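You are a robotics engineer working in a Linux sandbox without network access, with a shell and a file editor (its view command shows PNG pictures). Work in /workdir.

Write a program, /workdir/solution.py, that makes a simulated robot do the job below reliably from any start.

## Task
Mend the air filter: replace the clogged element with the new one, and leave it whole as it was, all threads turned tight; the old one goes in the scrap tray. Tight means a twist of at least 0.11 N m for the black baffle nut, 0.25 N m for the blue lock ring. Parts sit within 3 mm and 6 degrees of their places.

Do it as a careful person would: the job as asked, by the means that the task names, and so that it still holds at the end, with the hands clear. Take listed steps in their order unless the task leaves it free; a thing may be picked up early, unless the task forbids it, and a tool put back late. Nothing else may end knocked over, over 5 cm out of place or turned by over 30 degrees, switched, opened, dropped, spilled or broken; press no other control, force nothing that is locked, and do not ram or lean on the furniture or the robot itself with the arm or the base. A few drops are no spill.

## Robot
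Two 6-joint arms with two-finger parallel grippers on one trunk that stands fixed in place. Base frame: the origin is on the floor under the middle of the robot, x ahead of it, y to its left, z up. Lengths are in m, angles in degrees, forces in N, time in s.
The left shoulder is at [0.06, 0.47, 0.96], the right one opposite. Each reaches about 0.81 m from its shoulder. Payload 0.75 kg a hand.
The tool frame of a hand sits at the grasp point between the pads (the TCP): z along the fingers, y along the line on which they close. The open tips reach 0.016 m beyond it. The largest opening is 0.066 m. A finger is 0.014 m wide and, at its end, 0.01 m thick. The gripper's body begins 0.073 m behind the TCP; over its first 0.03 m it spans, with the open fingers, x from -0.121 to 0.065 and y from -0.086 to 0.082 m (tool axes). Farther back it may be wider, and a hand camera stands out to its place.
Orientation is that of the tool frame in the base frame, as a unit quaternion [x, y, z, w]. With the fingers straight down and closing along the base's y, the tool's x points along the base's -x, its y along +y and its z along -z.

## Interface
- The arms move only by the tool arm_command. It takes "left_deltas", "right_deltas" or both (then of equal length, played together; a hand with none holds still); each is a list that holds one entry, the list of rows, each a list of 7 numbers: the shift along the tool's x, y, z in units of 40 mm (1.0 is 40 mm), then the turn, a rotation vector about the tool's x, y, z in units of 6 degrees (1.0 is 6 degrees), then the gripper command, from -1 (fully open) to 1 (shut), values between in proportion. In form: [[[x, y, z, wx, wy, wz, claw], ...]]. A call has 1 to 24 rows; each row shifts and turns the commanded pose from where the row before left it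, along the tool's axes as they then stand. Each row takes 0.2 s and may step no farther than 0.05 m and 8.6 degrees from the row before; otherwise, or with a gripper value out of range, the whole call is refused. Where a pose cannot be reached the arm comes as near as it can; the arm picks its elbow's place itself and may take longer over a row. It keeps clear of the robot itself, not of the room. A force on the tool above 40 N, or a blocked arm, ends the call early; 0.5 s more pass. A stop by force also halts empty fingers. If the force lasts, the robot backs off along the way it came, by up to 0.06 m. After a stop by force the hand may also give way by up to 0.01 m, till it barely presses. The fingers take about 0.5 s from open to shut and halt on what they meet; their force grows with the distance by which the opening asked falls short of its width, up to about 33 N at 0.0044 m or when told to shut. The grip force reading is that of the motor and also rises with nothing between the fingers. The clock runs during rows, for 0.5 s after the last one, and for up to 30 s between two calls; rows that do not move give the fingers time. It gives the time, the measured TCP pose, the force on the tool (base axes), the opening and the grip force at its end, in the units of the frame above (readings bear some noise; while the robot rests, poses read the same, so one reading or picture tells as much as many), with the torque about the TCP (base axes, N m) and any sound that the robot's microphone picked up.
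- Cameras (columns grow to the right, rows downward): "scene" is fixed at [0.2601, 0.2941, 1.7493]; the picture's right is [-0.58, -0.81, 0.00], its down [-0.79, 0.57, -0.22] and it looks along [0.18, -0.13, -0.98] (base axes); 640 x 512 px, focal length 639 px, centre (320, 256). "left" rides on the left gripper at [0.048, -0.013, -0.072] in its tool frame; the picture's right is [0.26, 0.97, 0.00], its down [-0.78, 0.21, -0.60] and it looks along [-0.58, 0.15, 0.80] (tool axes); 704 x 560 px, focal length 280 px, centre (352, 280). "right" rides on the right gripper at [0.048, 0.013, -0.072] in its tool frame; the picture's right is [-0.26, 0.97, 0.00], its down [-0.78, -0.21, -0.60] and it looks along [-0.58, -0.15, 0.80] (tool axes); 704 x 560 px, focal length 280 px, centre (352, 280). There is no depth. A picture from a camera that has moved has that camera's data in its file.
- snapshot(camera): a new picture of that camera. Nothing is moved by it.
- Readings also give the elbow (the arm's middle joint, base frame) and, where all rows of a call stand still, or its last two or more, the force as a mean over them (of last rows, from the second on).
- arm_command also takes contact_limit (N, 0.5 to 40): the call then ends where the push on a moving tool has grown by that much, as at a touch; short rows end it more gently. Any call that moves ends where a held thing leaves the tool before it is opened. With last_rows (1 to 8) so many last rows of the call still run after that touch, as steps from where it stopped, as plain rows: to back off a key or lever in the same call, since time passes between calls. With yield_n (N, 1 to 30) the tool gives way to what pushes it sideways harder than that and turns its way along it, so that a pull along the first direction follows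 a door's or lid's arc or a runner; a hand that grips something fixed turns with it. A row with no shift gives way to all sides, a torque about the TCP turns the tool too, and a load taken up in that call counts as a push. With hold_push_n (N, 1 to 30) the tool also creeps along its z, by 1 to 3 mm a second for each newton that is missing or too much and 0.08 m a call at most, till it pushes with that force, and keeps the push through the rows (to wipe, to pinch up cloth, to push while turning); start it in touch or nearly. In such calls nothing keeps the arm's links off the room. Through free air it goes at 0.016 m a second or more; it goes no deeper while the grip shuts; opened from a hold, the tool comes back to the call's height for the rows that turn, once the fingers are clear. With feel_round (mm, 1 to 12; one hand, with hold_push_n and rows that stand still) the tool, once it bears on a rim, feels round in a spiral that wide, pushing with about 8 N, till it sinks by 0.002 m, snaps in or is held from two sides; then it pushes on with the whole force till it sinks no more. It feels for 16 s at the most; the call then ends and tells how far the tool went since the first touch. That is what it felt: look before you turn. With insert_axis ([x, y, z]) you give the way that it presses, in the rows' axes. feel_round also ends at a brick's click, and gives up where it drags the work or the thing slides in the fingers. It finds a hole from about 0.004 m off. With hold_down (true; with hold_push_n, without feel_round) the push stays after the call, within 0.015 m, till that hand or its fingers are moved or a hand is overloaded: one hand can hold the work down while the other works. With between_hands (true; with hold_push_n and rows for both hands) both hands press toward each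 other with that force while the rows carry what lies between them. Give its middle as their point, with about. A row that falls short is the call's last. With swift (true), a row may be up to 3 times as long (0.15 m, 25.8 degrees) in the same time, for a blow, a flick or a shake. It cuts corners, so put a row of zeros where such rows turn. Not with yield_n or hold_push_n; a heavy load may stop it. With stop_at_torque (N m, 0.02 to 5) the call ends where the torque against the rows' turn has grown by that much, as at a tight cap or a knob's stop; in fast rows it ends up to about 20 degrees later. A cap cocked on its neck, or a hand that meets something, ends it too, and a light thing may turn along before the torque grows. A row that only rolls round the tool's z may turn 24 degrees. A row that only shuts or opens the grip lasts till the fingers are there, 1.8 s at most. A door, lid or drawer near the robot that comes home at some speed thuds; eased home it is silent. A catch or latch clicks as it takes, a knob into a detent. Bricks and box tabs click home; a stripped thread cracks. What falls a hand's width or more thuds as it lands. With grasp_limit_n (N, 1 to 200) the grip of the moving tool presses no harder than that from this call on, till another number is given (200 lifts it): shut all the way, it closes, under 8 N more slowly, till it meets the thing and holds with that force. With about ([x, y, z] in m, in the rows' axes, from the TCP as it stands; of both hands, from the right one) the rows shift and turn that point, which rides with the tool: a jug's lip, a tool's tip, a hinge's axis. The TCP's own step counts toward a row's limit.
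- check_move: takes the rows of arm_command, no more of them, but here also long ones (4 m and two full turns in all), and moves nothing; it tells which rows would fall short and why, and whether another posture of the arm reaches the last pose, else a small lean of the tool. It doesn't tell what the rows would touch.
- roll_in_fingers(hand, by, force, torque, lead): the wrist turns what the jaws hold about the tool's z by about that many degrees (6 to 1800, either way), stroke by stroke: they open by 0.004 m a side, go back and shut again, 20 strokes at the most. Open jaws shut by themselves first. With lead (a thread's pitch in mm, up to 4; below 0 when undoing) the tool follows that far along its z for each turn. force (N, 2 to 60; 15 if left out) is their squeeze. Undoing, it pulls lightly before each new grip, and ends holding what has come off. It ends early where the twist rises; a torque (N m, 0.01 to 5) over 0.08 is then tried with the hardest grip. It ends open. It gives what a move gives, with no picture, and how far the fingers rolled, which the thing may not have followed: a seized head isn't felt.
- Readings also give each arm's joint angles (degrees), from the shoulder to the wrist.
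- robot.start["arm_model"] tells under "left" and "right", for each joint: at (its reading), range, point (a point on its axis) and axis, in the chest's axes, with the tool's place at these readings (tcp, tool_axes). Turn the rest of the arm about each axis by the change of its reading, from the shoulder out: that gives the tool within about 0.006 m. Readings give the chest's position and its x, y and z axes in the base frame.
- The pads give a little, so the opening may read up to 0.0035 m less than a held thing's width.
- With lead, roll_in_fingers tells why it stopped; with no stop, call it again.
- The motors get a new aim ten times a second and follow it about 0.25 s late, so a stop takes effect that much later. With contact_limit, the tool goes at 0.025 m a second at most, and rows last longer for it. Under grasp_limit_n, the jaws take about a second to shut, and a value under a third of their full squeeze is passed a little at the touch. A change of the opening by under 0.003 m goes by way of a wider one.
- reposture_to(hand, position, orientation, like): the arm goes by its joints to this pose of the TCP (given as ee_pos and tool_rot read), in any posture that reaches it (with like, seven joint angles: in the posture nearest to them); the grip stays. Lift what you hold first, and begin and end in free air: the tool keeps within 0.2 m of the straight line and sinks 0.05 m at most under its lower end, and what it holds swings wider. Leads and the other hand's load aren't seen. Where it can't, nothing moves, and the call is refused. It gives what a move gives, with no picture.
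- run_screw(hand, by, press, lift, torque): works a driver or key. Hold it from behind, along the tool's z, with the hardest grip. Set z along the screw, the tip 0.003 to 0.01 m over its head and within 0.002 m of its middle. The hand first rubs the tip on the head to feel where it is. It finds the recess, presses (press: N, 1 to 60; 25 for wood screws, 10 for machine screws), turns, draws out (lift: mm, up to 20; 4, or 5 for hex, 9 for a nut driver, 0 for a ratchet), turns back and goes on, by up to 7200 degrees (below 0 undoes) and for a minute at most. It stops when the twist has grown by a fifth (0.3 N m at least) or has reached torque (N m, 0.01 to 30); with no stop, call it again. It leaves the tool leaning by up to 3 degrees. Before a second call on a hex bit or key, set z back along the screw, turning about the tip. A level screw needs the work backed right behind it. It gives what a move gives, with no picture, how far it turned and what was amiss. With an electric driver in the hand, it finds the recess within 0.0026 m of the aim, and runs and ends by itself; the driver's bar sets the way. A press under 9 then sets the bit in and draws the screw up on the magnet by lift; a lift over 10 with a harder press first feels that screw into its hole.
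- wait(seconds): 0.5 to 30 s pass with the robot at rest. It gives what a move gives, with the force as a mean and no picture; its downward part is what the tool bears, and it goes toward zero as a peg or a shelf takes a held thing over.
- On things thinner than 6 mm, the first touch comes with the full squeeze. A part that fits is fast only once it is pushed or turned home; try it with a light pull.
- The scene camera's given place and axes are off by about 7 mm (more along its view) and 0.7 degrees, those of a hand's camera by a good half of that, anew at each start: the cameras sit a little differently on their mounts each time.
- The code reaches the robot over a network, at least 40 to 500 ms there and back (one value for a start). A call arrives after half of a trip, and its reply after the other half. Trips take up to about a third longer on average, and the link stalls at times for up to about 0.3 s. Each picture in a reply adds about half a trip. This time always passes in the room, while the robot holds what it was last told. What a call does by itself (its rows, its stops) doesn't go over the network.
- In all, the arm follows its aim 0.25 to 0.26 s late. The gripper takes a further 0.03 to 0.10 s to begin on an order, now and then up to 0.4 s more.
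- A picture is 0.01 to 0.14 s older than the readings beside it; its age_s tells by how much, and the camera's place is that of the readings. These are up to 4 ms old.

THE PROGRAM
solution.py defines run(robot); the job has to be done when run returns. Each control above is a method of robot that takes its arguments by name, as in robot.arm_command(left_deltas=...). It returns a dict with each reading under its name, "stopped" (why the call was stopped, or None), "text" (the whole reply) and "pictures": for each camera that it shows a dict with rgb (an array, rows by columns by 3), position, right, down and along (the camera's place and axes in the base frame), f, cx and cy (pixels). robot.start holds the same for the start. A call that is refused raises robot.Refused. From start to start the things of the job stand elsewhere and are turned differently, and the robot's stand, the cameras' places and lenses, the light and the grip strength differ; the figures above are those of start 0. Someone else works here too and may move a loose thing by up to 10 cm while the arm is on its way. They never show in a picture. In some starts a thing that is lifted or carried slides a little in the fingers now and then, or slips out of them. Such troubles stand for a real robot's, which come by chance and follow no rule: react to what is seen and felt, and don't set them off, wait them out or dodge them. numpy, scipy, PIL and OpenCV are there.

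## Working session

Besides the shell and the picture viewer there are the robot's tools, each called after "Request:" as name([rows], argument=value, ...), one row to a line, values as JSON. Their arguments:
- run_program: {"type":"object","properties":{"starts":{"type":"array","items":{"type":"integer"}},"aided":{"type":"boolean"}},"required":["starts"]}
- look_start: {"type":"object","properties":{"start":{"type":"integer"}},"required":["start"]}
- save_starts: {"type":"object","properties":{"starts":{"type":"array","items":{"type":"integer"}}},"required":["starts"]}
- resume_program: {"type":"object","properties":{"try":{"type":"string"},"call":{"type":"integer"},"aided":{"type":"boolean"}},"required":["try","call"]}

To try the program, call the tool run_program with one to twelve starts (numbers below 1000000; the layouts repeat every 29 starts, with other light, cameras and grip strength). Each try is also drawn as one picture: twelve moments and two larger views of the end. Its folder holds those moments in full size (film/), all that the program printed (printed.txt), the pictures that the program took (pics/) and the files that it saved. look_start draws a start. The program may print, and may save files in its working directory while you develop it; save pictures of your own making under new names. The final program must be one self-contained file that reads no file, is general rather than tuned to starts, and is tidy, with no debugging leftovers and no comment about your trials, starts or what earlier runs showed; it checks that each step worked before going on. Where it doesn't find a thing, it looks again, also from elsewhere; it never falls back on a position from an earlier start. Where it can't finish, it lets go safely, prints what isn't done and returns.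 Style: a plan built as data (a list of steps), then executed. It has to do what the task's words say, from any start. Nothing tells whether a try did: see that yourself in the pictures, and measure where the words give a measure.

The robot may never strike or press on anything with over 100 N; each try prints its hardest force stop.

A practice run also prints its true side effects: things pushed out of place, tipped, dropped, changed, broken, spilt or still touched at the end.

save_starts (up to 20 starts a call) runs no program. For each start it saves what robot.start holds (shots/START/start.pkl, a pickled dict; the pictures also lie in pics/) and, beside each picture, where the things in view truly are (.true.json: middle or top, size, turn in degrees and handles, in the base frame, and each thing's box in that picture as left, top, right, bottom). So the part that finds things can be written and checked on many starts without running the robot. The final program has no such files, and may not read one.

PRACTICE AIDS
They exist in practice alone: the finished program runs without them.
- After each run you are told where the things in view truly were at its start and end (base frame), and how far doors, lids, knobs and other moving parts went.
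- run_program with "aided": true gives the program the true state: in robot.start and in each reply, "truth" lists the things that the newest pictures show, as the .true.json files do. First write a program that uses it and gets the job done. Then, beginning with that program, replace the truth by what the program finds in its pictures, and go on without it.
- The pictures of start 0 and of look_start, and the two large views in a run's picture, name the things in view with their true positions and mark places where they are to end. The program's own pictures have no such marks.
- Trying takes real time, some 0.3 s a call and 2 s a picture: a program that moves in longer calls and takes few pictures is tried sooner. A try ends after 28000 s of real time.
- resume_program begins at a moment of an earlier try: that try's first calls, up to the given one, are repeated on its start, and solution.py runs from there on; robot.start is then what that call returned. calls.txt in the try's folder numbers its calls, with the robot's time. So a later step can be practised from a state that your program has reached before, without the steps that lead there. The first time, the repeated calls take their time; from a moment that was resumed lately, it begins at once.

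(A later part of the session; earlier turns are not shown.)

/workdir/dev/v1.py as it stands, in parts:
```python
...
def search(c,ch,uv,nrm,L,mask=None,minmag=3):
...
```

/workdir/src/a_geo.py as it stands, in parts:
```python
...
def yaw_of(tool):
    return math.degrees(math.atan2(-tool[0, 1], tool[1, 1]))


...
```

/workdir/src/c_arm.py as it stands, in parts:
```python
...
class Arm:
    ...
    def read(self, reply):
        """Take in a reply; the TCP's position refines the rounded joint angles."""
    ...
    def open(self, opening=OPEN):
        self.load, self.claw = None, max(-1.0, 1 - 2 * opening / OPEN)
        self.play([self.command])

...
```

Request:
run_program(starts=[0,1,2,3,12,14], aided=true)

```text
start 0: the program ran to its end; ended at 932 s after 490 calls; force stops 0; side effects: none; picture: runs/021_start0/film.png
truly, at the start (base frame, m): yellow swirl ring middle [0.515, 0.13, 0.796], turned -90.0 degrees; new element middle [0.45, -0.128, 0.755], turned -66.0 degrees; clear filter bowl middle [0.515, 0.13, 0.831], turned -90.0 degrees; black baffle nut middle [0.515, 0.13, 0.836], turned -90.0 degrees; blue lock ring middle [0.515, 0.13, 0.797], turned -90.0 degrees; clogged element middle [0.515, 0.13, 0.814], turned -90.0 degrees; filter scrap top [0.526, 0.359, 0.744], turned -104.0 degrees; scrap tray middle [0.526, 0.359, 0.754], turned -104.0 degrees; leaflet middle [0.757, 0.22, 0.873], turned -106.0 degrees
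truly, at the end (base frame, m): yellow swirl ring middle [0.515, 0.13, 0.796], turned -90.0 degrees; new element middle [0.515, 0.13, 0.814], turned -148.0 degrees; clear filter bowl middle [0.515, 0.13, 0.831], turned -67.0 degrees; black baffle nut middle [0.515, 0.13, 0.836], turned 88.0 degrees; blue lock ring middle [0.515, 0.13, 0.797], turned -143.0 degrees; clogged element middle [0.527, 0.357, 0.759], turned -45.0 degrees; filter scrap top [0.527, 0.359, 0.744], turned -104.0 degrees; green abrasive flap middle [0.481, -0.444, 0.766], turned 0.0 degrees; blue abrasive flap middle [0.481, -0.49, 0.766], turned 0.0 degrees; red abrasive flap middle [0.481, -0.536, 0.766], turned 0.0 degrees; blue abrasive flap middle [0.545, -0.444, 0.766], turned 0.0 degrees; scrap tray middle [0.527, 0.359, 0.754], turned -104.0 degrees; red abrasive flap middle [0.545, -0.49, 0.766], turned 0.0 degrees; cream flap holder middle [0.545, -0.49, 0.747], turned -90.0 degrees; red abrasive flap middle [0.609, -0.444, 0.766], turned 0.0 degrees; blue abrasive flap middle [0.609, -0.49, 0.766], turned 0.0 degrees
The filter is mended and the clogged element is in the scrap tray.

start 1: the program ran to its end; ended at 875 s after 446 calls; force stops 0; side effects: none; picture: runs/021_start1/film.png
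truly, at the start (base frame, m): yellow swirl ring middle [0.415, 0.08, 0.796], turned -90.0 degrees; new element middle [0.521, -0.148, 0.755], turned -175.0 degrees; clear filter bowl middle [0.415, 0.08, 0.831], turned -90.0 degrees; black baffle nut middle [0.415, 0.08, 0.836], turned -90.0 degrees; blue lock ring middle [0.415, 0.08, 0.797], turned -90.0 degrees; clogged element middle [0.415, 0.08, 0.814], turned -90.0 degrees; filter scrap top [0.378, 0.295, 0.744], turned -73.0 degrees; scrap tray middle [0.378, 0.295, 0.754], turned -73.0 degrees; leaflet middle [0.659, 0.03, 0.873], turned -89.0 degrees
truly, at the end (base frame, m): yellow swirl ring middle [0.415, 0.08, 0.796], turned -90.0 degrees; new element middle [0.415, 0.08, 0.814], turned -33.0 degrees; clear filter bowl middle [0.415, 0.08, 0.831], turned -94.0 degrees; black baffle nut middle [0.415, 0.08, 0.836], turned 46.0 degrees; blue lock ring middle [0.415, 0.08, 0.797], turned 131.0 degrees; clogged element middle [0.379, 0.293, 0.759], turned -75.0 degrees; filter scrap top [0.378, 0.295, 0.744], turned -73.0 degrees; green abrasive flap middle [0.381, -0.494, 0.766], turned 0.0 degrees; blue abrasive flap middle [0.445, -0.494, 0.766], turned 0.0 degrees; blue abrasive flap middle [0.381, -0.54, 0.766], turned 0.0 degrees; scrap tray middle [0.378, 0.295, 0.754], turned -73.0 degrees; red abrasive flap middle [0.445, -0.54, 0.766], turned 0.0 degrees; red abrasive flap middle [0.381, -0.586, 0.766], turned 0.0 degrees; red abrasive flap middle [0.509, -0.494, 0.766], turned 0.0 degrees; cream flap holder middle [0.445, -0.54, 0.747], turned -90.0 degrees; green abrasive flap middle [0.445, -0.586, 0.766], turned 0.0 degrees
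The filter is mended and the clogged element is in the scrap tray.

start 2: the program ran to its end; ended at 826 s after 478 calls; force stops 0; side effects: none; picture: runs/021_start2/film.png
truly, at the start (base frame, m): yellow swirl ring middle [0.465, 0.08, 0.796], turned -90.0 degrees; new element middle [0.349, 0.185, 0.755], turned -29.0 degrees; clear filter bowl middle [0.465, 0.08, 0.831], turned -90.0 degrees; black baffle nut middle [0.465, 0.08, 0.836], turned -90.0 degrees; blue lock ring middle [0.465, 0.08, 0.797], turned -90.0 degrees; clogged element middle [0.465, 0.08, 0.814], turned -90.0 degrees; filter scrap top [0.407, 0.304, 0.744], turned -105.0 degrees; scrap tray middle [0.407, 0.304, 0.754], turned -105.0 degrees
truly, at the end (base frame, m): yellow swirl ring middle [0.466, 0.08, 0.796], turned -90.0 degrees; new element middle [0.465, 0.08, 0.814], turned -103.0 degrees; clear filter bowl middle [0.465, 0.08, 0.831], turned -90.0 degrees; black baffle nut middle [0.465, 0.08, 0.836], turned -120.0 degrees; blue lock ring middle [0.465, 0.08, 0.797], turned 148.0 degrees; clogged element middle [0.403, 0.304, 0.759], turned -75.0 degrees; filter scrap top [0.407, 0.304, 0.744], turned -105.0 degrees; green abrasive flap middle [0.431, -0.494, 0.766], turned 0.0 degrees; scrap tray middle [0.407, 0.304, 0.754], turned -105.0 degrees; blue abrasive flap middle [0.431, -0.54, 0.766], turned 0.0 degrees; blue abrasive flap middle [0.495, -0.494, 0.766], turned 0.0 degrees; red abrasive flap middle [0.495, -0.54, 0.766], turned 0.0 degrees; red abrasive flap middle [0.431, -0.586, 0.766], turned 0.0 degrees; cream flap holder middle [0.495, -0.54, 0.747], turned -90.0 degrees; red abrasive flap middle [0.559, -0.494, 0.766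], turned 0.0 degrees; green abrasive flap middle [0.495, -0.586, 0.766], turned 0.0 degrees
The filter is mended and the clogged element is in the scrap tray.

start 3: the program ran to its end; ended at 2006 s after 959 calls; force stops 0; side effects: none; picture: runs/021_start3/film.png
truly, at the start (base frame, m): yellow swirl ring middle [0.465, 0.13, 0.796], turned -90.0 degrees; new element middle [0.353, -0.074, 0.755], turned -121.0 degrees; clear filter bowl middle [0.465, 0.13, 0.831], turned -90.0 degrees; black baffle nut middle [0.465, 0.13, 0.836], turned -90.0 degrees; blue lock ring middle [0.465, 0.13, 0.797], turned -90.0 degrees; clogged element middle [0.465, 0.13, 0.814], turned -90.0 degrees; filter scrap top [0.371, 0.384, 0.744], turned -84.0 degrees; scrap tray middle [0.371, 0.384, 0.754], turned -84.0 degrees
truly, at the end (base frame, m): yellow swirl ring middle [0.465, 0.13, 0.796], turned -90.0 degrees; new element middle [0.465, 0.13, 0.814], turned -176.0 degrees; clear filter bowl middle [0.564, 0.236, 0.779], turned -180.0 degrees; black baffle nut middle [0.47, 0.132, 0.843], turned 70.0 degrees; blue lock ring middle [0.564, 0.236, 0.748], turned -133.0 degrees; scrap tray middle [0.371, 0.384, 0.754], turned -84.0 degrees; green abrasive flap middle [0.431, -0.444, 0.766], turned 0.0 degrees; blue abrasive flap middle [0.431, -0.49, 0.766], turned 0.0 degrees; blue abrasive flap middle [0.495, -0.444, 0.766], turned 0.0 degrees; red abrasive flap middle [0.431, -0.536, 0.766], turned 0.0 degrees; red abrasive flap middle [0.495, -0.49, 0.766], turned 0.0 degrees; green abrasive flap middle [0.495, -0.536, 0.766], turned 0.0 degrees; cream flap holder middle [0.495, -0.49, 0.747], turned -90.0 degrees; red abrasive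 flap middle [0.559, -0.444, 0.766], turned 0.0 degrees; blue abrasive flap middle [0.559, -0.49, 0.766], turned 0.0 degrees
Trying to turn the baffle nut tight: the baffle nut does not run home on its thread.
Trying to turn the baffle nut tight: the baffle nut does not run home on its thread.
Trying to turn the baffle nut tight: the baffle nut does not go down onto its seat.
Trying to turn the baffle nut tight: the baffle nut is not seen on its thread.
Trying to turn the baffle nut tight: the baffle nut is not seen on its thread.
Not done: turn the baffle nut tight; put the bowl and its ring back; turn the lock ring tight; take the hands clear; end.

start 12: the program ran to its end; ended at 726 s after 420 calls; force stops 0; side effects: none; picture: runs/021_start12/film.png
truly, at the start (base frame, m): yellow swirl ring middle [0.315, 0.08, 0.796], turned -90.0 degrees; new element middle [0.407, 0.06, 0.755], turned 43.0 degrees; clear filter bowl middle [0.315, 0.08, 0.831], turned -90.0 degrees; black baffle nut middle [0.315, 0.08, 0.836], turned -90.0 degrees; blue lock ring middle [0.315, 0.08, 0.797], turned -90.0 degrees; clogged element middle [0.315, 0.08, 0.814], turned -90.0 degrees; filter scrap top [0.376, 0.272, 0.744], turned -70.0 degrees; leaflet middle [0.642, -0.049, 0.873], turned -108.0 degrees; scrap tray middle [0.376, 0.272, 0.754], turned -70.0 degrees
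truly, at the end (base frame, m): yellow swirl ring middle [0.315, 0.08, 0.796], turned -90.0 degrees; new element middle [0.315, 0.08, 0.814], turned -44.0 degrees; clear filter bowl middle [0.316, 0.08, 0.831], turned -86.0 degrees; black baffle nut middle [0.315, 0.08, 0.836], turned 57.0 degrees; blue lock ring middle [0.315, 0.08, 0.797], turned 140.0 degrees; clogged element middle [0.373, 0.27, 0.759], turned -59.0 degrees; filter scrap top [0.376, 0.272, 0.744], turned -70.0 degrees; blue abrasive flap middle [0.345, -0.494, 0.766], turned 0.0 degrees; red abrasive flap middle [0.409, -0.494, 0.766], turned 0.0 degrees; green abrasive flap middle [0.281, -0.494, 0.766], turned 0.0 degrees; red abrasive flap middle [0.345, -0.54, 0.766], turned 0.0 degrees; blue abrasive flap middle [0.409, -0.54, 0.766], turned 0.0 degrees; blue abrasive flap middle [0.281, -0.54, 0.766], turned 0.0 degrees; cream flap holder middle [0.345, -0.54, 0.747], turned -90.0 degrees; green abrasive flap middle [0.345, -0.586, 0.766], turned 0.0 degrees; green abrasive flap middle [0.409, -0.586, 0.766], turned 0.0 degrees
The filter is mended and the clogged element is in the scrap tray.

start 14: the program ran to its end; ended at 725 s after 419 calls; force stops 0; side effects: none; picture: runs/021_start14/film.png
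truly, at the start (base frame, m): yellow swirl ring middle [0.415, 0.13, 0.796], turned -90.0 degrees; new element middle [0.375, 0.04, 0.755], turned 125.0 degrees; clear filter bowl middle [0.415, 0.13, 0.831], turned -90.0 degrees; black baffle nut middle [0.415, 0.13, 0.836], turned -90.0 degrees; blue lock ring middle [0.415, 0.13, 0.797], turned -90.0 degrees; clogged element middle [0.415, 0.13, 0.814], turned -90.0 degrees; filter scrap top [0.497, 0.355, 0.744], turned -97.0 degrees; scrap tray middle [0.497, 0.355, 0.754], turned -97.0 degrees
truly, at the end (base frame, m): yellow swirl ring middle [0.415, 0.13, 0.796], turned -90.0 degrees; new element middle [0.415, 0.13, 0.814], turned -158.0 degrees; clear filter bowl middle [0.415, 0.13, 0.831], turned -89.0 degrees; black baffle nut middle [0.415, 0.13, 0.836], turned 39.0 degrees; blue lock ring middle [0.415, 0.13, 0.797], turned 72.0 degrees; clogged element middle [0.501, 0.353, 0.759], turned -60.0 degrees; filter scrap top [0.498, 0.355, 0.744], turned -97.0 degrees; green abrasive flap middle [0.381, -0.444, 0.766], turned 0.0 degrees; blue abrasive flap middle [0.381, -0.49, 0.766], turned 0.0 degrees; blue abrasive flap middle [0.445, -0.444, 0.766], turned 0.0 degrees; red abrasive flap middle [0.445, -0.49, 0.766], turned 0.0 degrees; red abrasive flap middle [0.381, -0.536, 0.766], turned 0.0 degrees; green abrasive flap middle [0.445, -0.536, 0.766], turned 0.0 degrees; cream flap holder middle [0.445, -0.49, 0.747], turned -90.0 degrees; red abrasive flap middle [0.509, -0.444, 0.766], turned 0.0 degrees; blue abrasive flap middle [0.509, -0.49, 0.766], turned 0.0 degrees
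The filter is mended and the clogged element is in the scrap tray.
```

```bash
cd /workdir && grep -v " shut n" runs/021_start3/dbg.txt | cut -c1-160 | awk '/STEP 8/{p=1} p' | head -120
```

```text
699/324 STEP 8 put the baffle nut on the stud real 856
706/328   #77 sight baffle nut True [-79.0, 118.7, 6.7] tilt 0.8  TRUE [-78.0, 118.0] foot 0 tilt 0 yaw -36.0
711/331   #78 sight baffle nut True [-78.8, 118.5, 3.0] tilt 1.0  TRUE [-78.0, 118.0] foot 0 tilt 0 yaw -36.0
718/335   #79 sight baffle nut True [-78.4, 118.5, 2.1] tilt 1.1  TRUE [-78.0, 118.0] foot 0 tilt 0 yaw -36.0
724/338   #80 hold [-1.4, -0.1, 22.3] 0.4 s 1.00 at [-78.5, 118.0, 31.7] tilt 0.5  TRUE [-78.0, 118.0] foot 30 tilt 0 yaw -36.0
724/338  pick baffle nut left True [-78.5, 120.0, 24.7] yaw -30 lean 0
730/341   #81 hold [-1.4, -0.0, 22.4] 0.3 s 0.97 at [-2.9, -3.7, 126.7] tilt 0.6  TRUE [-1.0, -4.0] foot 125 tilt 1 yaw -46.0
743/348   #82 hold [-1.3, -0.0, 22.4] 0.2 s 1.00 at [-0.7, 0.0, 110.5] tilt 0.2  TRUE [0.0, 0.0] foot 108 tilt 1 yaw -46.0
748/351   #83 hold [-1.3, 0.0, 22.4] 0.1 s 1.00 at [-0.1, -0.3, 106.6] tilt 0.1  TRUE [1.0, 0.0] foot 105 tilt 1 yaw -46.0
759/356   press aim [-0.8, 1.2, 117.4] l [-0.3, 0.8, 120.7] lean 1.0 q6 2.6 lag [0.0, 0.3, 0.2, 0.0, -0.3, 0.0] op 21.5 17.7 Tz 0.01 
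759/357   #84 hold [-0.6, 0.1, 22.6] -4.2 s 1.00 at [0.0, 0.1, 98.1] tilt 4.1  TRUE [1.0, -1.0] foot 96 tilt 4 yaw -43.0
762/359   #85 hold [-0.6, 0.0, 22.5] -4.0 s 0.90 at [-0.3, -0.4, 112.1] tilt 3.7  TRUE [1.0, -1.0] foot 109 tilt 4 yaw -43.0
766/362   #86 hold [-0.6, 0.0, 22.5] -4.2 s 0.92 at [-0.1, -0.1, 110.8] tilt 0.3  TRUE [0.0, 0.0] foot 109 tilt 1 yaw -43.0
773/366   #87 hold [-0.5, -0.0, 22.4] -3.8 s 0.88 at [-0.4, -0.1, 107.0] tilt 0.2  TRUE [0.0, -1.0] foot 105 tilt 1 yaw -43.0
784/371   press aim [-1.3, 1.5, 117.3] l [-2.0, 1.6, 118.6] lean 4.1 q6 2.7 lag [0.0, 0.5, -0.2, -0.1, -0.1, -0.0] op 21.5 17.2 Tz 0.05 
784/372   #88 hold [-0.4, 0.1, 22.2] -3.3 s 0.98 at [-0.7, 0.1, 96.5] tilt 0.7  TRUE [0.0, 0.0] foot 95 tilt 0 yaw -43.0
790/376   #89 sight baffle nut True [-1.0, 0.4, 97.3] tilt 0.9  TRUE [0.0, 0.0] foot 95 tilt 0 yaw -42.0
790/376 STEP 9 turn the baffle nut tight real 978
805/384   #92 height 8.3  TRUE [0.0, 0.0] foot 95 tilt 0 yaw -42.0
830/394   #93 height 7.5  TRUE [0.0, 0.0] foot 94 tilt 0 yaw 22.0
846/401   #94 height 6.2  TRUE [0.0, 0.0] foot 93 tilt 0 yaw 82.0
863/408   #95 height 5.4  TRUE [0.0, 0.0] foot 92 tilt 0 yaw 135.0
878/414   #96 height 4.6  TRUE [0.0, 0.0] foot 92 tilt 0 yaw -158.0
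899/423   #97 height 3.8  TRUE [0.0, 0.0] foot 91 tilt 0 yaw -99.0
914/429   #98 height 3.0  TRUE [0.0, 0.0] foot 90 tilt 0 yaw -47.0
928/435   #99 height 2.0  TRUE [0.0, 0.0] foot 89 tilt 0 yaw 22.0
946/441   #100 height 1.8  TRUE [0.0, 0.0] foot 89 tilt 0 yaw -48.0
971/451   #101 height 1.8  TRUE [0.0, 0.0] foot 89 tilt 0 yaw -52.0
990/458   #102 height 1.9  TRUE [0.0, 0.0] foot 89 tilt 0 yaw -54.0
1007/464   #103 height 1.9  TRUE [0.0, 0.0] foot 89 tilt 0 yaw -56.0
1026/470   #104 height 1.9  TRUE [0.0, 0.0] foot 89 tilt 0 yaw -56.0
1026/470 TROUBLE the baffle nut does not run home on its thread
1034/475  recovered
1053/484   #107 height 2.1  TRUE [0.0, 0.0] foot 89 tilt 0 yaw -56.0
1075/494   #108 height 2.1  TRUE [0.0, 0.0] foot 89 tilt 0 yaw 140.0
1093/502   #109 height 3.0  TRUE [0.0, 0.0] foot 90 tilt 0 yaw 71.0
1107/508   #110 height 3.8  TRUE [0.0, 0.0] foot 91 tilt 0 yaw -1.0
1123/515   #111 height 4.6  TRUE [0.0, 0.0] foot 92 tilt 0 yaw -73.0
1138/522   #112 height 5.4  TRUE [0.0, 0.0] foot 93 tilt 0 yaw -146.0
1163/533   #113 height 6.3  TRUE [0.0, 0.0] foot 93 tilt 0 yaw 142.0
1184/543   #114 height 7.4  TRUE [0.0, 0.0] foot 94 tilt 0 yaw 71.0
1202/551   #115 height 8.0  TRUE [0.0, 0.0] foot 95 tilt 0 yaw -2.0
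1218/558   #116 height 8.0  TRUE [0.0, 0.0] foot 95 tilt 0 yaw -72.0
1228/562   #117 sight baffle nut True [-0.3, 0.0, 97.5] tilt 0.2  TRUE [0.0, 0.0] foot 95 tilt 0 yaw -72.0
1233/565   #118 sight baffle nut True [-0.4, 0.1, 97.2] tilt 0.4  TRUE [0.0, 0.0] foot 95 tilt 0 yaw -72.0
1236/567   #119 sight baffle nut True [-0.6, 0.0, 96.9] tilt 0.3  TRUE [0.0, 0.0] foot 95 tilt 0 yaw -72.0
1244/571   #120 hold [0.2, -0.1, 20.4] 0.3 s 0.90 at [-0.3, -0.0, 110.0] tilt 0.5  TRUE [0.0, 0.0] foot 108 tilt 0 yaw -75.0
1244/571  pick baffle nut left True [0.0, 0.0, 118.0] yaw -45 lean 0
1248/574   #121 hold [0.1, 0.0, 20.6] 0.1 s 0.95 at [0.2, -0.2, 125.9] tilt 0.7  TRUE [1.0, 0.0] foot 124 tilt 1 yaw -70.0
1252/576   #122 hold [0.1, 0.0, 20.5] 0.1 s 0.90 at [0.3, -0.6, 113.0] tilt 0.1  TRUE [1.0, -1.0] foot 112 tilt 1 yaw -70.0
1256/579   #123 hold [-0.0, 0.1, 20.7] 0.0 s 0.98 at [0.0, -0.1, 107.3] tilt 0.3  TRUE [-1.0, 1.0] foot 106 tilt 1 yaw -70.0
1264/582   press aim [0.2, 0.3, 115.7] l [-1.0, 1.6, 116.6] lean 1.3 q6 2.2 lag [-0.0, 0.4, -0.2, -0.0, -0.4, 0.2] op 21.3 15.6 Tz -0.01 
1264/583   #124 hold [0.0, 0.1, 20.3] 0.8 s 1.00 at [-1.4, 1.4, 96.3] tilt 0.6  TRUE [0.0, 0.0] foot 95 tilt 0 yaw -73.0
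1267/585   #125 hold [0.1, 0.2, 20.2] 0.9 s 0.95 at [-1.4, 0.1, 111.1] tilt 1.0  TRUE [0.0, 0.0] foot 109 tilt 0 yaw -73.0
1275/590   #126 hold [0.1, 0.2, 20.2] 0.7 s 0.90 at [0.5, 0.2, 112.8] tilt 0.2  TRUE [1.0, 0.0] foot 111 tilt 1 yaw -73.0
1282/594   #127 hold [0.1, 0.2, 20.2] 0.7 s 0.92 at [0.7, 0.2, 107.3] tilt 0.1  TRUE [1.0, 0.0] foot 105 tilt 1 yaw -73.0
1289/597   press aim [0.6, 0.1, 115.2] l [0.3, -0.3, 116.6] lean 2.0 q6 2.2 lag [0.1, 0.3, 0.1, -0.0, -0.2, -0.2] op 21.3 15.8 Tz 0.03 
1289/598   #128 hold [0.4, 0.2, 20.1] 1.6 s 0.97 at [-0.5, -0.3, 96.4] tilt 1.1  TRUE [0.0, 0.0] foot 95 tilt 0 yaw -74.0
1292/600   #129 hold [0.5, 0.2, 20.1] 1.6 s 0.95 at [-1.1, 0.1, 111.8] tilt 1.1  TRUE [0.0, 0.0] foot 110 tilt 0 yaw -74.0
1295/602   #130 hold [0.4, 0.2, 20.2] 1.7 s 0.92 at [1.2, -0.5, 113.0] tilt 0.1  TRUE [2.0, -1.0] foot 111 tilt 1 yaw -74.0
1300/605   #131 hold [0.4, 0.3, 20.2] 1.7 s 0.92 at [1.2, 0.3, 108.2] tilt 0.1  TRUE [2.0, 0.0] foot 106 tilt 1 yaw -74.0
1308/609   press aim [2.7, -0.1, 115.1] l [3.0, -1.2, 119.1] lean 3.1 q6 1.5 lag [0.0, 0.2, 0.5, -0.1, -0.6, -0.1] op 21.4 15.4 Tz 0.04 
1308/610   #132 hold [1.3, 0.2, 20.2] -4.1 s 0.95 at [1.1, -0.6, 99.0] tilt 5.7  TRUE [2.0, -1.0] foot 96 tilt 6 yaw -76.0
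1311/612   #133 hold [1.3, 0.2, 20.2] -4.2 s 0.92 at [0.5, -0.3, 111.3] tilt 5.9  TRUE [2.0, 0.0] foot 109 tilt 6 yaw -76.0
1314/614   #134 hold [1.3, 0.2, 20.2] -4.6 s 0.90 at [-1.5, 0.2, 113.4] tilt 0.2  TRUE [-1.0, 0.0] foot 112 tilt 2 yaw -76.0
1317/616   #135 hold [1.4, 0.1, 20.1] -4.3 s 0.90 at [-1.5, -0.2, 108.3] tilt 0.1  TRUE [0.0, -1.0] foot 106 tilt 2 yaw -76.0
1322/618   press aim [-1.3, 0.5, 115.1] l [-0.4, 0.5, 116.6] lean 5.1 q6 2.0 lag [-0.0, 0.3, -0.1, 0.1, 0.2, -0.2] op 21.3 15.2 Tz 0.01 
1322/619   #136 hold [0.9, 0.3, 20.2] -3.8 s 1.00 at [-0.0, -0.3, 96.5] tilt 1.0  TRUE [0.0, 0.0] foot 96 tilt 0 yaw -76.0
1325/621   #137 hold [1.0, 0.2, 20.0] -3.9 s 0.88 at [-1.9, 0.7, 112.4] tilt 0.6  TRUE [-1.0, 0.0] foot 110 tilt 0 yaw -76.0
1328/623   #138 hold [1.0, 0.3, 20.1] -4.0 s 0.92 at [0.2, 1.7, 113.5] tilt 0.1  TRUE [1.0, 2.0] foot 112 tilt 1 yaw -76.0
1331/625   #139 hold [1.0, 0.2, 20.1] -3.9 s 0.92 at [-0.7, 1.6, 108.1] tilt 0.2  TRUE [0.0, 1.0] foot 106 tilt 1 yaw -76.0
1340/629   press aim [0.1, 2.2, 115.1] l [-0.1, 0.6, 116.3] lean 4.8 q6 1.6 lag [0.1, 0.2, 0.2, -0.0, -0.2, -0.2] op 21.6 15.4 Tz 0.01 
1340/630   #140 hold [1.0, 0.2, 19.9] -3.3 s 0.93 at [-0.1, -0.1, 96.4] tilt 0.8  TRUE [0.0, 0.0] foot 95 tilt 0 yaw -76.0
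1346/634   #141 sight baffle nut True [-0.8, 0.4, 97.2] tilt 0.9  TRUE [0.0, 0.0] foot 95 tilt 0 yaw -76.0
1346/634 STEP 9 turn the baffle nut tight real 1611
1362/643   #144 height 8.5  TRUE [0.0, 0.0] foot 95 tilt 0 yaw -76.0
1389/654   #145 height 7.4  TRUE [0.0, 0.0] foot 94 tilt 0 yaw -14.0
1410/663   #146 height 6.6  TRUE [0.0, 0.0] foot 93 tilt 0 yaw 46.0
1428/671   #147 height 5.7  TRUE [0.0, 0.0] foot 93 tilt 0 yaw 102.0
1446/678   #148 height 4.9  TRUE [0.0, 0.0] foot 92 tilt 0 yaw 166.0
1463/685   #149 height 4.0  TRUE [0.0, 0.0] foot 91 tilt 0 yaw -129.0
1478/691   #150 height 3.1  TRUE [0.0, 0.0] foot 90 tilt 0 yaw -72.0
1497/699   #151 height 2.2  TRUE [0.0, 0.0] foot 89 tilt 0 yaw -14.0
1513/705   #152 height 1.9  TRUE [0.0, 0.0] foot 89 tilt 0 yaw -137.0
1533/714   stroke stop l [-6.8, -2.9, 114.0] lean 1.3 q6 68.1 lag [-0.1, 0.2, 1.0, 0.2, -0.2, -0.8] op 22.1 9.3 Tz 0.01 stopped in row 6 (left hand): the torque
1536/717   #153 height 1.8  TRUE [0.0, 0.0] foot 89 tilt 0 yaw -141.0
1552/725   stroke stop l [-0.3, 0.3, 112.8] lean 0.1 q6 146.4 lag [0.1, 0.2, -0.1, -0.2, -0.0, 1.3] op 22.7 9.6 Tz -0.05 stopped in row 2 (left hand): the torqu
1555/728   #154 height 1.9  TRUE [0.0, 0.0] foot 89 tilt 0 yaw -141.0
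1574/735   #155 height 1.9  TRUE [0.0, 0.0] foot 89 tilt 0 yaw -144.0
1590/742   stroke stop l [-9.1, -3.7, 112.9] lean 1.3 q6 67.6 lag [0.1, 0.3, -0.0, 0.0, 0.1, 1.5] op 20.9 6.9 Tz 0.0 stopped in row 6 (left hand): the torque gr
1593/745   #156 height 1.8  TRUE [0.0, 0.0] foot 89 tilt 0 yaw -148.0
1593/745 TROUBLE the baffle nut does not run home on its thread
1601/750  recovered
1625/761   #159 height 2.1  TRUE [0.0, 0.0] foot 89 tilt 0 yaw -148.0
1640/767   #160 height 2.3  TRUE [0.0, 0.0] foot 90 tilt 0 yaw 106.0
1656/774   #161 height 3.2  TRUE [0.0, 0.0] foot 90 tilt 0 yaw 37.0
1675/782   #162 height 3.9  TRUE [0.0, 0.0] foot 91 tilt 0 yaw -36.0
1700/794   #163 height 4.8  TRUE [0.0, 0.0] foot 92 tilt 0 yaw -108.0
1714/800   #164 height 5.6  TRUE [0.0, 0.0] foot 93 tilt 0 yaw -180.0
1728/806   #165 height 6.5  TRUE [0.0, 0.0] foot 94 tilt 0 yaw 110.0
1742/812   #166 height 7.4  TRUE [0.0, 0.0] foot 94 tilt 0 yaw 43.0
1756/818   #167 height 7.9  TRUE [0.0, 0.0] foot 95 tilt 0 yaw -21.0
1772/825   #168 height 8.1  TRUE [0.0, 0.0] foot 95 tilt 0 yaw -85.0
1792/834   #169 height 8.0  TRUE [0.0, 0.0] foot 95 tilt 0 yaw -148.0
1802/838   #170 sight baffle nut True [-1.0, 0.4, 97.5] tilt 0.5  TRUE [0.0, 0.0] foot 95 tilt 0 yaw -148.0
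1806/841   #171 sight baffle nut True [-0.9, 0.3, 97.1] tilt 0.7  TRUE [0.0, 0.0] foot 95 tilt 0 yaw -148.0
1810/843   #172 sight baffle nut True [-0.7, 0.1, 96.7] tilt 0.8  TRUE [0.0, 0.0] foot 95 tilt 0 yaw -148.0
1815/846   #173 hold [-1.8, -0.1, 22.3] 0.9 s 0.90 at [0.1, -0.3, 111.1] tilt 0.8  TRUE [0.0, 0.0] foot 110 tilt 0 yaw -147.0
1815/846  pick baffle nut left True [0.0, 0.0, 118.0] yaw -45 lean 0
1820/849   #174 hold [-1.9, -0.1, 22.4] 0.9 s 0.95 at [-0.3, 0.5, 127.6] tilt 0.3  TRUE [0.0, 0.0] foot 126 tilt 1 yaw -143.0
1827/853   #175 hold [-1.8, -0.1, 22.3] 0.8 s 0.90 at [-0.2, -0.3, 112.8] tilt 0.3  TRUE [0.0, 0.0] foot 111 tilt 1 yaw -143.0
1832/856   #176 hold [-1.9, -0.1, 22.4] 0.9 s 1.00 at [0.2, -0.2, 106.8] tilt 0.2  TRUE [1.0, 0.0] foot 105 tilt 1 yaw -143.0
1847/863   press aim [-1.0, 1.2, 117.4] l [-0.3, 0.4, 118.5] lean 0.9 q6 2.9 lag [-0.0, 0.2, 0.3, -0.1, -0.2, 0.1] op 21.0 15.7 Tz -0.02 
1847/864   #177 hold [-0.5, 0.0, 22.3] 1.4 s 0.98 at [-0.3, 0.1, 96.2] tilt 0.7  TRUE [0.0, 0.0] foot 95 tilt 0 yaw -151.0
1851/866   #178 hold [-0.5, 0.0, 22.4] 1.7 s 0.92 at [-1.1, 0.5, 111.1] tilt 1.1  TRUE [0.0, 0.0] foot 109 tilt 0 yaw -150.0
1855/869   #179 hold [-0.6, 0.1, 22.4] 1.7 s 0.92 at [-0.2, 0.2, 111.5] tilt 0.2  TRUE [0.0, 0.0] foot 110 tilt 1 yaw -150.0
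1858/871   #180 hold [-0.6, 0.1, 22.5] 1.7 s 0.98 at [0.4, 0.5, 107.0] tilt 0.0  TRUE [1.0, 1.0] foot 105 tilt 1 yaw -150.0
1863/873   press aim [0.3, 0.3, 117.5] l [-0.2, 0.1, 119.1] lean 2.0 q6 2.7 lag [0.1, 0.1, 0.1, 0.1, -0.3, -0.1] op 21.0 15.6 Tz -0.03 
1863/874   #181 hold [-0.6, 0.1, 22.4] 2.9 s 0.98 at [-0.4, -0.1, 96.7] tilt 1.2  TRUE [0.0, 0.0] foot 95 tilt 0 yaw -150.0
1866/876   #182 hold [-0.6, 0.1, 22.4] 2.8 s 0.98 at [-1.8, 0.9, 111.1] tilt 1.2  TRUE [-1.0, 1.0] foot 109 tilt 0 yaw -150.0
```

View /workdir/runs/021_start3/film.png

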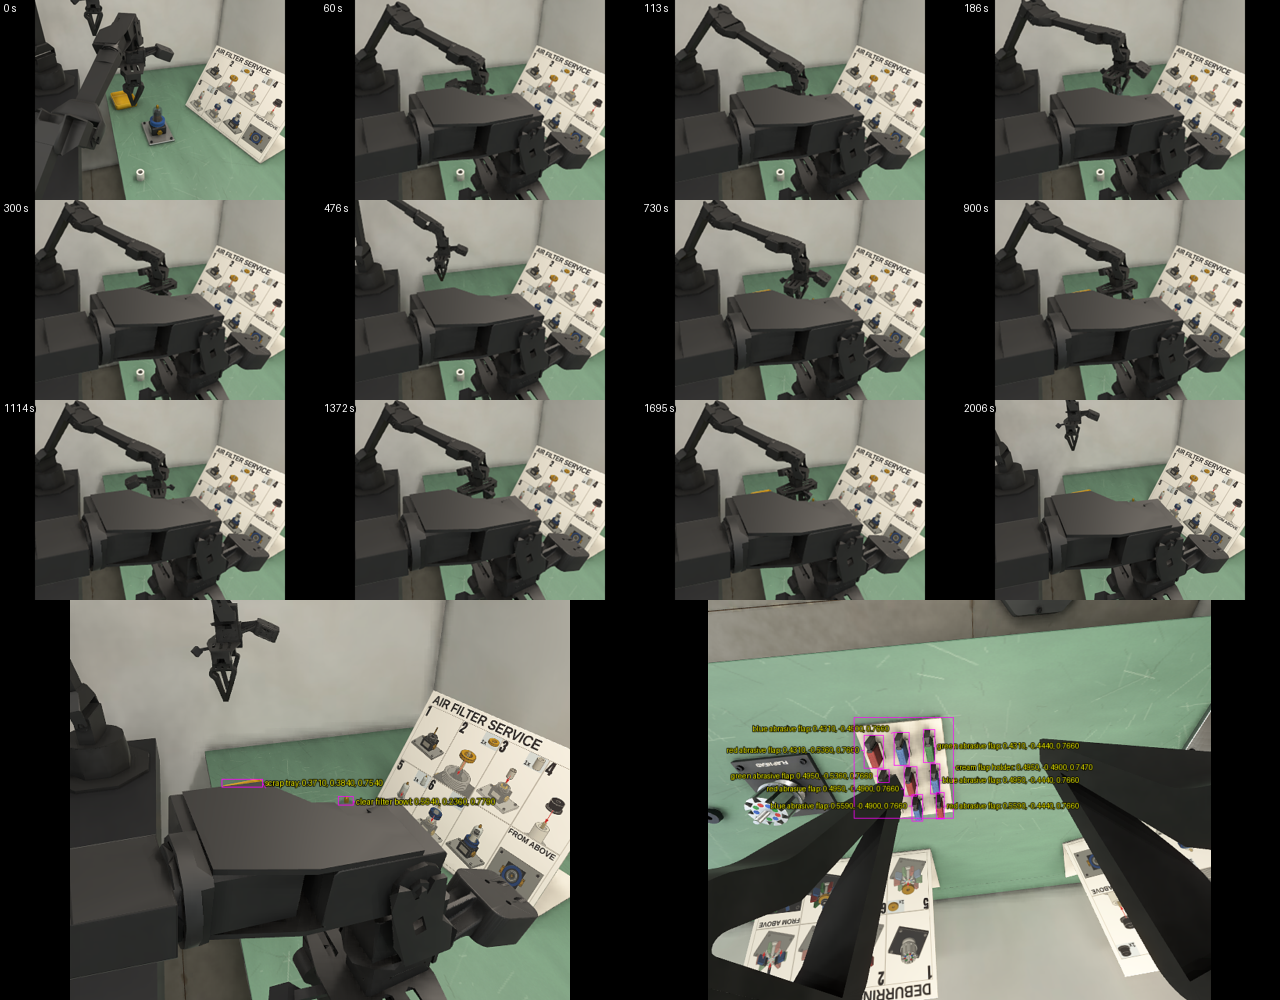

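```bash
cd /workdir && for s in 0 1 2 3 12 14; do echo "== $s"; python3 - <<EOF
import re
step='';out=[]
for l in open('runs/021_start$s/dbg.txt'):
    if ' STEP ' in l:
        if out: print(step,out)
        step=l.split('STEP')[1].split('real')[0].strip()[:26]; out=[]
    m=re.search(r'height (\S+) .*foot (\S+)',l)
    if m: out.append(float(m[1]))
    if 'tighten' in l: out.append(l.split('tighten')[1].strip()[:200])
    if 'TROUBLE' in l or 'STOP' in l or 'text' in l: out.append(l.strip()[:100])
EOF
done | cut -c1-420
```

```text
== 0
2 unscrew the lock ring [-0.8, 1.3, 2.9, 4.3, 4.2]
4 unscrew the baffle nut [1.3, 2.0, 2.8, 3.6, 4.4, 5.3, 6.2, 7.0, 7.5, 7.3]
9 turn the baffle nut tigh [7.0, 6.1, 5.2, 4.4, 3.6, 2.8, 1.9, 1.1, 0.8, 'True [0.19, 0.24]']
11 turn the lock ring tigh [4.6, 3.3, 1.3, -0.3, -0.2, 'True [0.17, 0.25, 0.29, 0.39, 0.46, 0.59]']
== 1
2 unscrew the lock ring [-0.7, 0.8, 2.6, 4.2, 4.2, 4.2]
4 unscrew the baffle nut [1.5, 2.2, 3.0, 3.8, 4.6, 5.4, 6.2, 7.1, 7.5, 7.4]
9 turn the baffle nut tigh [6.9, 6.1, 5.2, 4.4, 3.4, 2.7, 1.9, 1.0, 0.9, 'True [0.07, 0.15, 0.03, 0.04, 0.15, 0.13, 0.18, 0.2, 0.3]']
11 turn the lock ring tigh [4.3, 3.1, 1.5, -0.1, 'True [0.29, 0.35, 0.46, 0.46, 0.64]']
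== 2
2 unscrew the lock ring [-0.6, 1.1, 3.0, 4.4, 4.4, 4.4]
4 unscrew the baffle nut [1.5, 2.1, 2.9, 3.9, 4.7, 5.4, 6.4, 7.3, 7.7, 7.4]
9 turn the baffle nut tigh [7.4, 6.6, 5.8, 4.9, 4.0, 3.2, 2.3, 1.6, 1.1, 1.0, 'True [0.16, 0.12, 0.18, 0.2, 0.23, 0.25]']
11 turn the lock ring tigh [4.7, 3.6, 1.8, 0.3, 0.3, 'True [0.08, 0.1, 0.18, 0.26, 0.29, 0.37, 0.48, 0.61]']
== 3
2 unscrew the lock ring [0.2, 1.8, 3.4, 5.0, 5.2, 5.1]
4 unscrew the baffle nut [2.3, 2.5, 3.5, 4.3, 5.1, 5.8, 6.9, 7.8, 8.3, 8.2]
9 turn the baffle nut tigh [8.3, 7.5, 6.2, 5.4, 4.6, 3.8, 3.0, 2.0, 1.8, 1.8, 1.9, 1.9, 1.9, '1026/470 TROUBLE the baffle nut does not run home on its thread', 2.1, 2.1, 3.0, 3.8, 4.6, 5.4, 6.3, 7.4, 8.0, 8.0]
== 12
2 unscrew the lock ring [-0.7, 1.0, 2.6, 4.3, 4.3, 4.3]
4 unscrew the baffle nut [1.8, 2.1, 3.0, 3.9, 4.6, 5.5, 6.3, 7.1, 7.3, 7.5]
9 turn the baffle nut tigh [7.2, 6.2, 5.2, 4.5, 3.7, 2.9, 2.0, 1.2, 0.9, 'True [0.1, 0.16, 0.33]']
11 turn the lock ring tigh [4.6, 3.1, 1.6, -0.3, 0.0, 'True [0.35, 0.46, 0.51]']
== 14
2 unscrew the lock ring [-0.2, 1.3, 3.0, 4.8, 4.6, 4.7]
4 unscrew the baffle nut [1.8, 2.4, 3.2, 4.1, 4.8, 5.6, 6.6, 7.6, 7.8, 7.8]
9 turn the baffle nut tigh [7.6, 6.5, 5.6, 4.8, 4.0, 3.1, 2.2, 1.4, 1.3, 'True [0.24]']
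11 turn the lock ring tigh [4.9, 3.7, 1.8, 0.1, -0.0, 'True [0.38, 0.58]']
```

```bash
cd /workdir && for s in 0 1 2 12 14; do echo "== $s"; grep -A1 "press aim" runs/021_start$s/dbg.txt | grep hold | cut -c1-150; done; grep -v " shut n" runs/021_start3/dbg.txt | cut -c1-160 | tail -32
```

```text
== 0
553/288   #66 hold [0.2, 0.0, 29.3] 0.4 s 0.91 at [0.2, -0.8, 59.9] tilt 1.2  TRUE [0.0, -1.0] foot 59 tilt 0 yaw -147.0
612/325   #75 hold [-0.3, 0.1, 21.4] 0.3 s 0.98 at [-0.2, 0.0, 95.5] tilt 0.4  TRUE [0.0, 0.0] foot 95 tilt 0 yaw 99.0
836/440   #95 hold [-3.3, 0.5, 51.0] -0.1 s 0.80 at [1.3, -0.8, 50.4] tilt 0.7  TRUE [0.0, 0.0] foot 54 tilt 0 yaw 48.0
== 1
517/264   #63 hold [-1.5, 0.3, 28.4] 0.0 s 0.93 at [-0.1, 0.6, 59.9] tilt 0.8  TRUE [-1.0, 0.0] foot 59 tilt 0 yaw -32.0
571/296   #72 hold [-0.5, -0.1, 21.2] -1.4 s 0.93 at [-0.1, 0.6, 95.6] tilt 0.2  TRUE [0.0, 0.0] foot 95 tilt 0 yaw 60.0
782/401   #92 hold [0.5, 0.3, 50.1] 0.5 s 0.93 at [0.2, -0.3, 52.3] tilt 0.3  TRUE [0.0, 0.0] foot 54 tilt 0 yaw -39.0
== 2
417/238   #56 hold [-1.3, 0.1, 28.9] 0.5 s 0.93 at [0.3, -0.4, 59.6] tilt 0.3  TRUE [0.0, 0.0] foot 59 tilt 0 yaw -103.0
500/286   #67 hold [-1.0, 0.1, 25.0] 0.2 s 0.98 at [-0.0, -0.2, 96.6] tilt 0.2  TRUE [0.0, 0.0] foot 96 tilt 0 yaw -44.0
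513/297   #71 hold [-1.3, 0.2, 25.3] 0.7 s 0.98 at [0.0, 0.3, 95.7] tilt 0.5  TRUE [0.0, 0.0] foot 95 tilt 0 yaw -44.0
730/421   #92 hold [-0.8, 0.4, 52.6] -0.3 s 0.87 at [-0.2, 0.7, 51.6] tilt 1.2  TRUE [0.0, 0.0] foot 54 tilt 0 yaw -21.0
== 12
398/226   #56 hold [-1.1, 0.2, 29.7] -0.0 s 0.92 at [0.7, -0.3, 59.0] tilt 0.4  TRUE [0.0, 0.0] foot 59 tilt 1 yaw -44.0
448/262   #65 hold [0.8, 0.1, 22.8] 0.2 s 0.98 at [-0.1, 0.1, 95.6] tilt 0.3  TRUE [0.0, 0.0] foot 95 tilt 0 yaw 72.0
636/366   #85 hold [0.7, -0.3, 49.9] 1.5 s 0.81 at [0.0, -0.2, 53.4] tilt 2.0  TRUE [0.0, 0.0] foot 54 tilt 0 yaw -32.0
== 14
404/231   #56 hold [-0.1, 0.1, 28.0] 0.4 s 0.97 at [0.3, -0.4, 59.4] tilt 0.6  TRUE [0.0, 0.0] foot 59 tilt 0 yaw -158.0
441/260   #65 hold [0.2, 0.1, 22.1] 1.1 s 1.00 at [-0.1, 0.3, 95.9] tilt 0.4  TRUE [0.0, 0.0] foot 95 tilt 0 yaw 52.0
636/368   #85 hold [-1.3, -0.1, 51.9] 0.2 s 0.74 at [0.5, -0.8, 50.8] tilt 0.6  TRUE [0.0, 0.0] foot 54 tilt 0 yaw -41.0
1847/864   #177 hold [-0.5, 0.0, 22.3] 1.4 s 0.98 at [-0.3, 0.1, 96.2] tilt 0.7  TRUE [0.0, 0.0] foot 95 tilt 0 yaw -151.0
1851/866   #178 hold [-0.5, 0.0, 22.4] 1.7 s 0.92 at [-1.1, 0.5, 111.1] tilt 1.1  TRUE [0.0, 0.0] foot 109 tilt 0 yaw -150.0
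1855/869   #179 hold [-0.6, 0.1, 22.4] 1.7 s 0.92 at [-0.2, 0.2, 111.5] tilt 0.2  TRUE [0.0, 0.0] foot 110 tilt 1 yaw -150.0
1858/871   #180 hold [-0.6, 0.1, 22.5] 1.7 s 0.98 at [0.4, 0.5, 107.0] tilt 0.0  TRUE [1.0, 1.0] foot 105 tilt 1 yaw -150.0
1863/873   press aim [0.3, 0.3, 117.5] l [-0.2, 0.1, 119.1] lean 2.0 q6 2.7 lag [0.1, 0.1, 0.1, 0.1, -0.3, -0.1] op 21.0 15.6 Tz -0.03 
1863/874   #181 hold [-0.6, 0.1, 22.4] 2.9 s 0.98 at [-0.4, -0.1, 96.7] tilt 1.2  TRUE [0.0, 0.0] foot 95 tilt 0 yaw -150.0
1866/876   #182 hold [-0.6, 0.1, 22.4] 2.8 s 0.98 at [-1.8, 0.9, 111.1] tilt 1.2  TRUE [-1.0, 1.0] foot 109 tilt 0 yaw -150.0
1871/879   #183 hold [-0.5, 0.1, 22.3] 2.6 s 0.88 at [1.4, -0.1, 112.7] tilt 0.3  TRUE [3.0, 0.0] foot 110 tilt 1 yaw -150.0
1879/884   #184 hold [-0.5, 0.1, 22.3] 2.6 s 1.00 at [1.4, 0.0, 107.3] tilt 0.1  TRUE [2.0, 0.0] foot 105 tilt 1 yaw -150.0
1886/887   press aim [2.3, 0.1, 117.3] l [2.9, 0.2, 122.6] lean 3.0 q6 1.9 lag [-0.0, 0.4, 0.4, 0.1, -0.6, 0.2] op 21.0 15.4 Tz 0.0 
1886/888   #185 hold [-0.1, 0.1, 22.5] -0.3 s 0.97 at [1.9, 0.3, 100.1] tilt 2.7  TRUE [3.0, 0.0] foot 98 tilt 3 yaw -150.0
1889/890   #186 hold [-0.0, 0.1, 22.4] -0.4 s 0.90 at [1.9, -0.2, 113.3] tilt 2.6  TRUE [3.0, 0.0] foot 111 tilt 3 yaw -150.0
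1896/894   #187 hold [-0.1, 0.1, 22.4] -0.2 s 1.00 at [-2.2, -0.0, 112.3] tilt 0.3  TRUE [-2.0, 0.0] foot 110 tilt 1 yaw -150.0
1898/896   #188 hold [-0.1, 0.1, 22.5] -0.6 s 1.00 at [-1.9, 0.5, 108.0] tilt 0.4  TRUE [-1.0, 1.0] foot 107 tilt 1 yaw -150.0
1904/898   press aim [-1.4, 0.5, 117.5] l [-0.6, 0.7, 119.0] lean 1.5 q6 2.4 lag [-0.0, 0.1, 0.2, 0.2, -0.2, -0.0] op 21.0 15.4 Tz 0.01 
1904/899   #189 hold [-0.2, 0.1, 22.5] 0.3 s 0.97 at [-0.5, 0.2, 96.5] tilt 1.1  TRUE [0.0, 0.0] foot 95 tilt 0 yaw -150.0
1907/901   #190 hold [-0.1, 0.2, 22.4] 0.1 s 0.92 at [-1.2, 0.4, 110.4] tilt 0.9  TRUE [0.0, 0.0] foot 109 tilt 0 yaw -150.0
1912/904   #191 hold [-0.1, 0.2, 22.4] 0.2 s 0.90 at [-0.2, 0.8, 113.6] tilt 0.1  TRUE [1.0, 1.0] foot 112 tilt 1 yaw -150.0
1926/912   #192 hold [-0.1, 0.2, 22.5] 0.1 s 0.92 at [0.8, 1.3, 108.2] tilt 0.1  TRUE [2.0, 1.0] foot 106 tilt 1 yaw -150.0
1935/916   press aim [0.3, 2.0, 117.5] l [-0.5, 0.5, 119.0] lean 2.1 q6 1.6 lag [0.1, 0.5, -0.2, -0.2, 0.2, 0.2] op 21.0 15.3 Tz 0.04 
1935/917   #193 hold [0.1, 0.3, 22.1] 0.7 s 0.98 at [-0.9, 0.0, 96.8] tilt 1.0  TRUE [0.0, 0.0] foot 95 tilt 0 yaw -150.0
1938/919   #194 hold [0.0, 0.3, 22.1] 0.9 s 0.90 at [0.0, 1.8, 113.2] tilt 1.4  TRUE [1.0, 2.0] foot 112 tilt 0 yaw -150.0
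1943/922   #195 hold [0.0, 0.3, 22.1] 0.8 s 0.90 at [-0.6, -1.3, 111.2] tilt 0.1  TRUE [0.0, -2.0] foot 109 tilt 1 yaw -150.0
1949/926   #196 hold [0.0, 0.3, 22.1] 0.9 s 0.93 at [-0.0, -1.1, 107.8] tilt 0.2  TRUE [1.0, -1.0] foot 105 tilt 1 yaw -150.0
1954/928   press aim [0.6, -1.3, 117.1] l [1.2, -1.8, 122.3] lean 2.2 q6 1.9 lag [0.0, 0.5, 0.2, 0.1, -0.3, 0.0] op 21.0 15.2 Tz -0.01 
1954/929   #197 hold [0.5, 0.3, 22.2] -3.0 s 1.00 at [0.3, -1.7, 100.1] tilt 3.4  TRUE [1.0, -2.0] foot 97 tilt 4 yaw -150.0
1963/934  recovered
1977/942 TROUBLE in thread_height the baffle nut is not seen on its thread
1985/947  recovered
1993/954 TROUBLE in thread_height the baffle nut is not seen on its thread
2006/959 {'new element': ([0.465, 0.13, 0.814], 0), 'black baffle nut': ([0.47, 0.132, 0.843], 37), 'blue lock ring': ([0.564, 0.236, 0.748], 0), 'clogged eleme
2006/959 END real 2334
```

```bash
cd /workdir && python3 - <<'EOF'
import pickle,sys
sys.path.insert(0,'dev')
exec(open('dev/lib.py').read())
for s in (0,1,2,12,14):
    L=pickle.load(open(f'runs/021_start{s}/log.pkl','rb'))
    out=[];last=None
    for i,l in enumerate(L):
        t=l['truth'].get('clear filter bowl')
        if t:
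            k=(t['yaw'],l['tag'].split(' ',1)[1][:10],l['load']=='bowl')
            if k!=last: out.append(f"{k[1]}{'*' if k[2] else ''}:{k[0]:.0f}" + (f"/{yaw_of(l['tool']):.0f}" if k[2] else ''))
            last=k
    print(s,' '.join(out)[:700])
print(L[5]['truth']['clear filter bowl'])
EOF
```

```text
0 find the f:-90 unscrew th:-90 set the bo:-90 set the bo*:-90/-60 set the bo*:-60/-30 set the bo:-60 unscrew th:-60 set the ba:-60 put the cl:-60 put the ne:-60 put the ba:-60 turn the b:-60 put the bo:-60 put the bo*:-60/-30 put the bo*:-67/-37 put the bo:-67 turn the l:-67
1 find the f:-90 unscrew th:-90 set the bo:-90 set the bo*:-90/-45 set the bo*:149/-165 set the bo:149 unscrew th:149 set the ba:149 put the cl:149 put the ne:149 put the ba:149 turn the b:149 put the bo:149 put the bo*:149/-165 put the bo*:-94/-48 put the bo*:-93/-48 put the bo*:-94/-48 put the bo:-94 turn the l:-94
2 find the f:-90 unscrew th:-90 set the bo:-90 set the bo*:-90/-45 set the bo*:-75/-30 set the bo:-75 unscrew th:-75 set the ba:-75 put the cl:-75 put the ne:-75 put the ba:-75 turn the b:-75 put the bo:-75 put the bo*:-75/-30 put the bo*:-89/-44 put the bo*:-90/-44 put the bo:-90 turn the l:-90
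12 find the f:-90 unscrew th:-90 set the bo:-90 set the bo*:-90/-60 set the bo*:-75/-45 set the bo:-75 unscrew th:-75 set the ba:-75 put the cl:-75 put the ne:-75 put the ba:-75 turn the b:-75 put the bo:-75 put the bo*:-75/-45 put the bo*:-86/-57 put the bo*:-87/-57 put the bo*:-86/-57 put the bo:-86 turn the l:-86
14 find the f:-90 unscrew th:-90 set the bo:-90 set the bo*:-90/-45 set the bo*:-120/-75 set the bo:-120 unscrew th:-120 set the ba:-120 put the cl:-120 put the ne:-120 put the ba:-120 turn the b:-120 put the bo:-120 put the bo*:-120/-75 put the bo*:-89/-44 put the bo:-89 turn the l:-89
{'name': 'clear filter bowl', 'centre': [0.415, 0.13, 0.831], 'size': [0.049, 0.048, 0.079], 'yaw': -90.0, 'tilt': 0, 'foot_top_z': [0.792, 0.871]}
```

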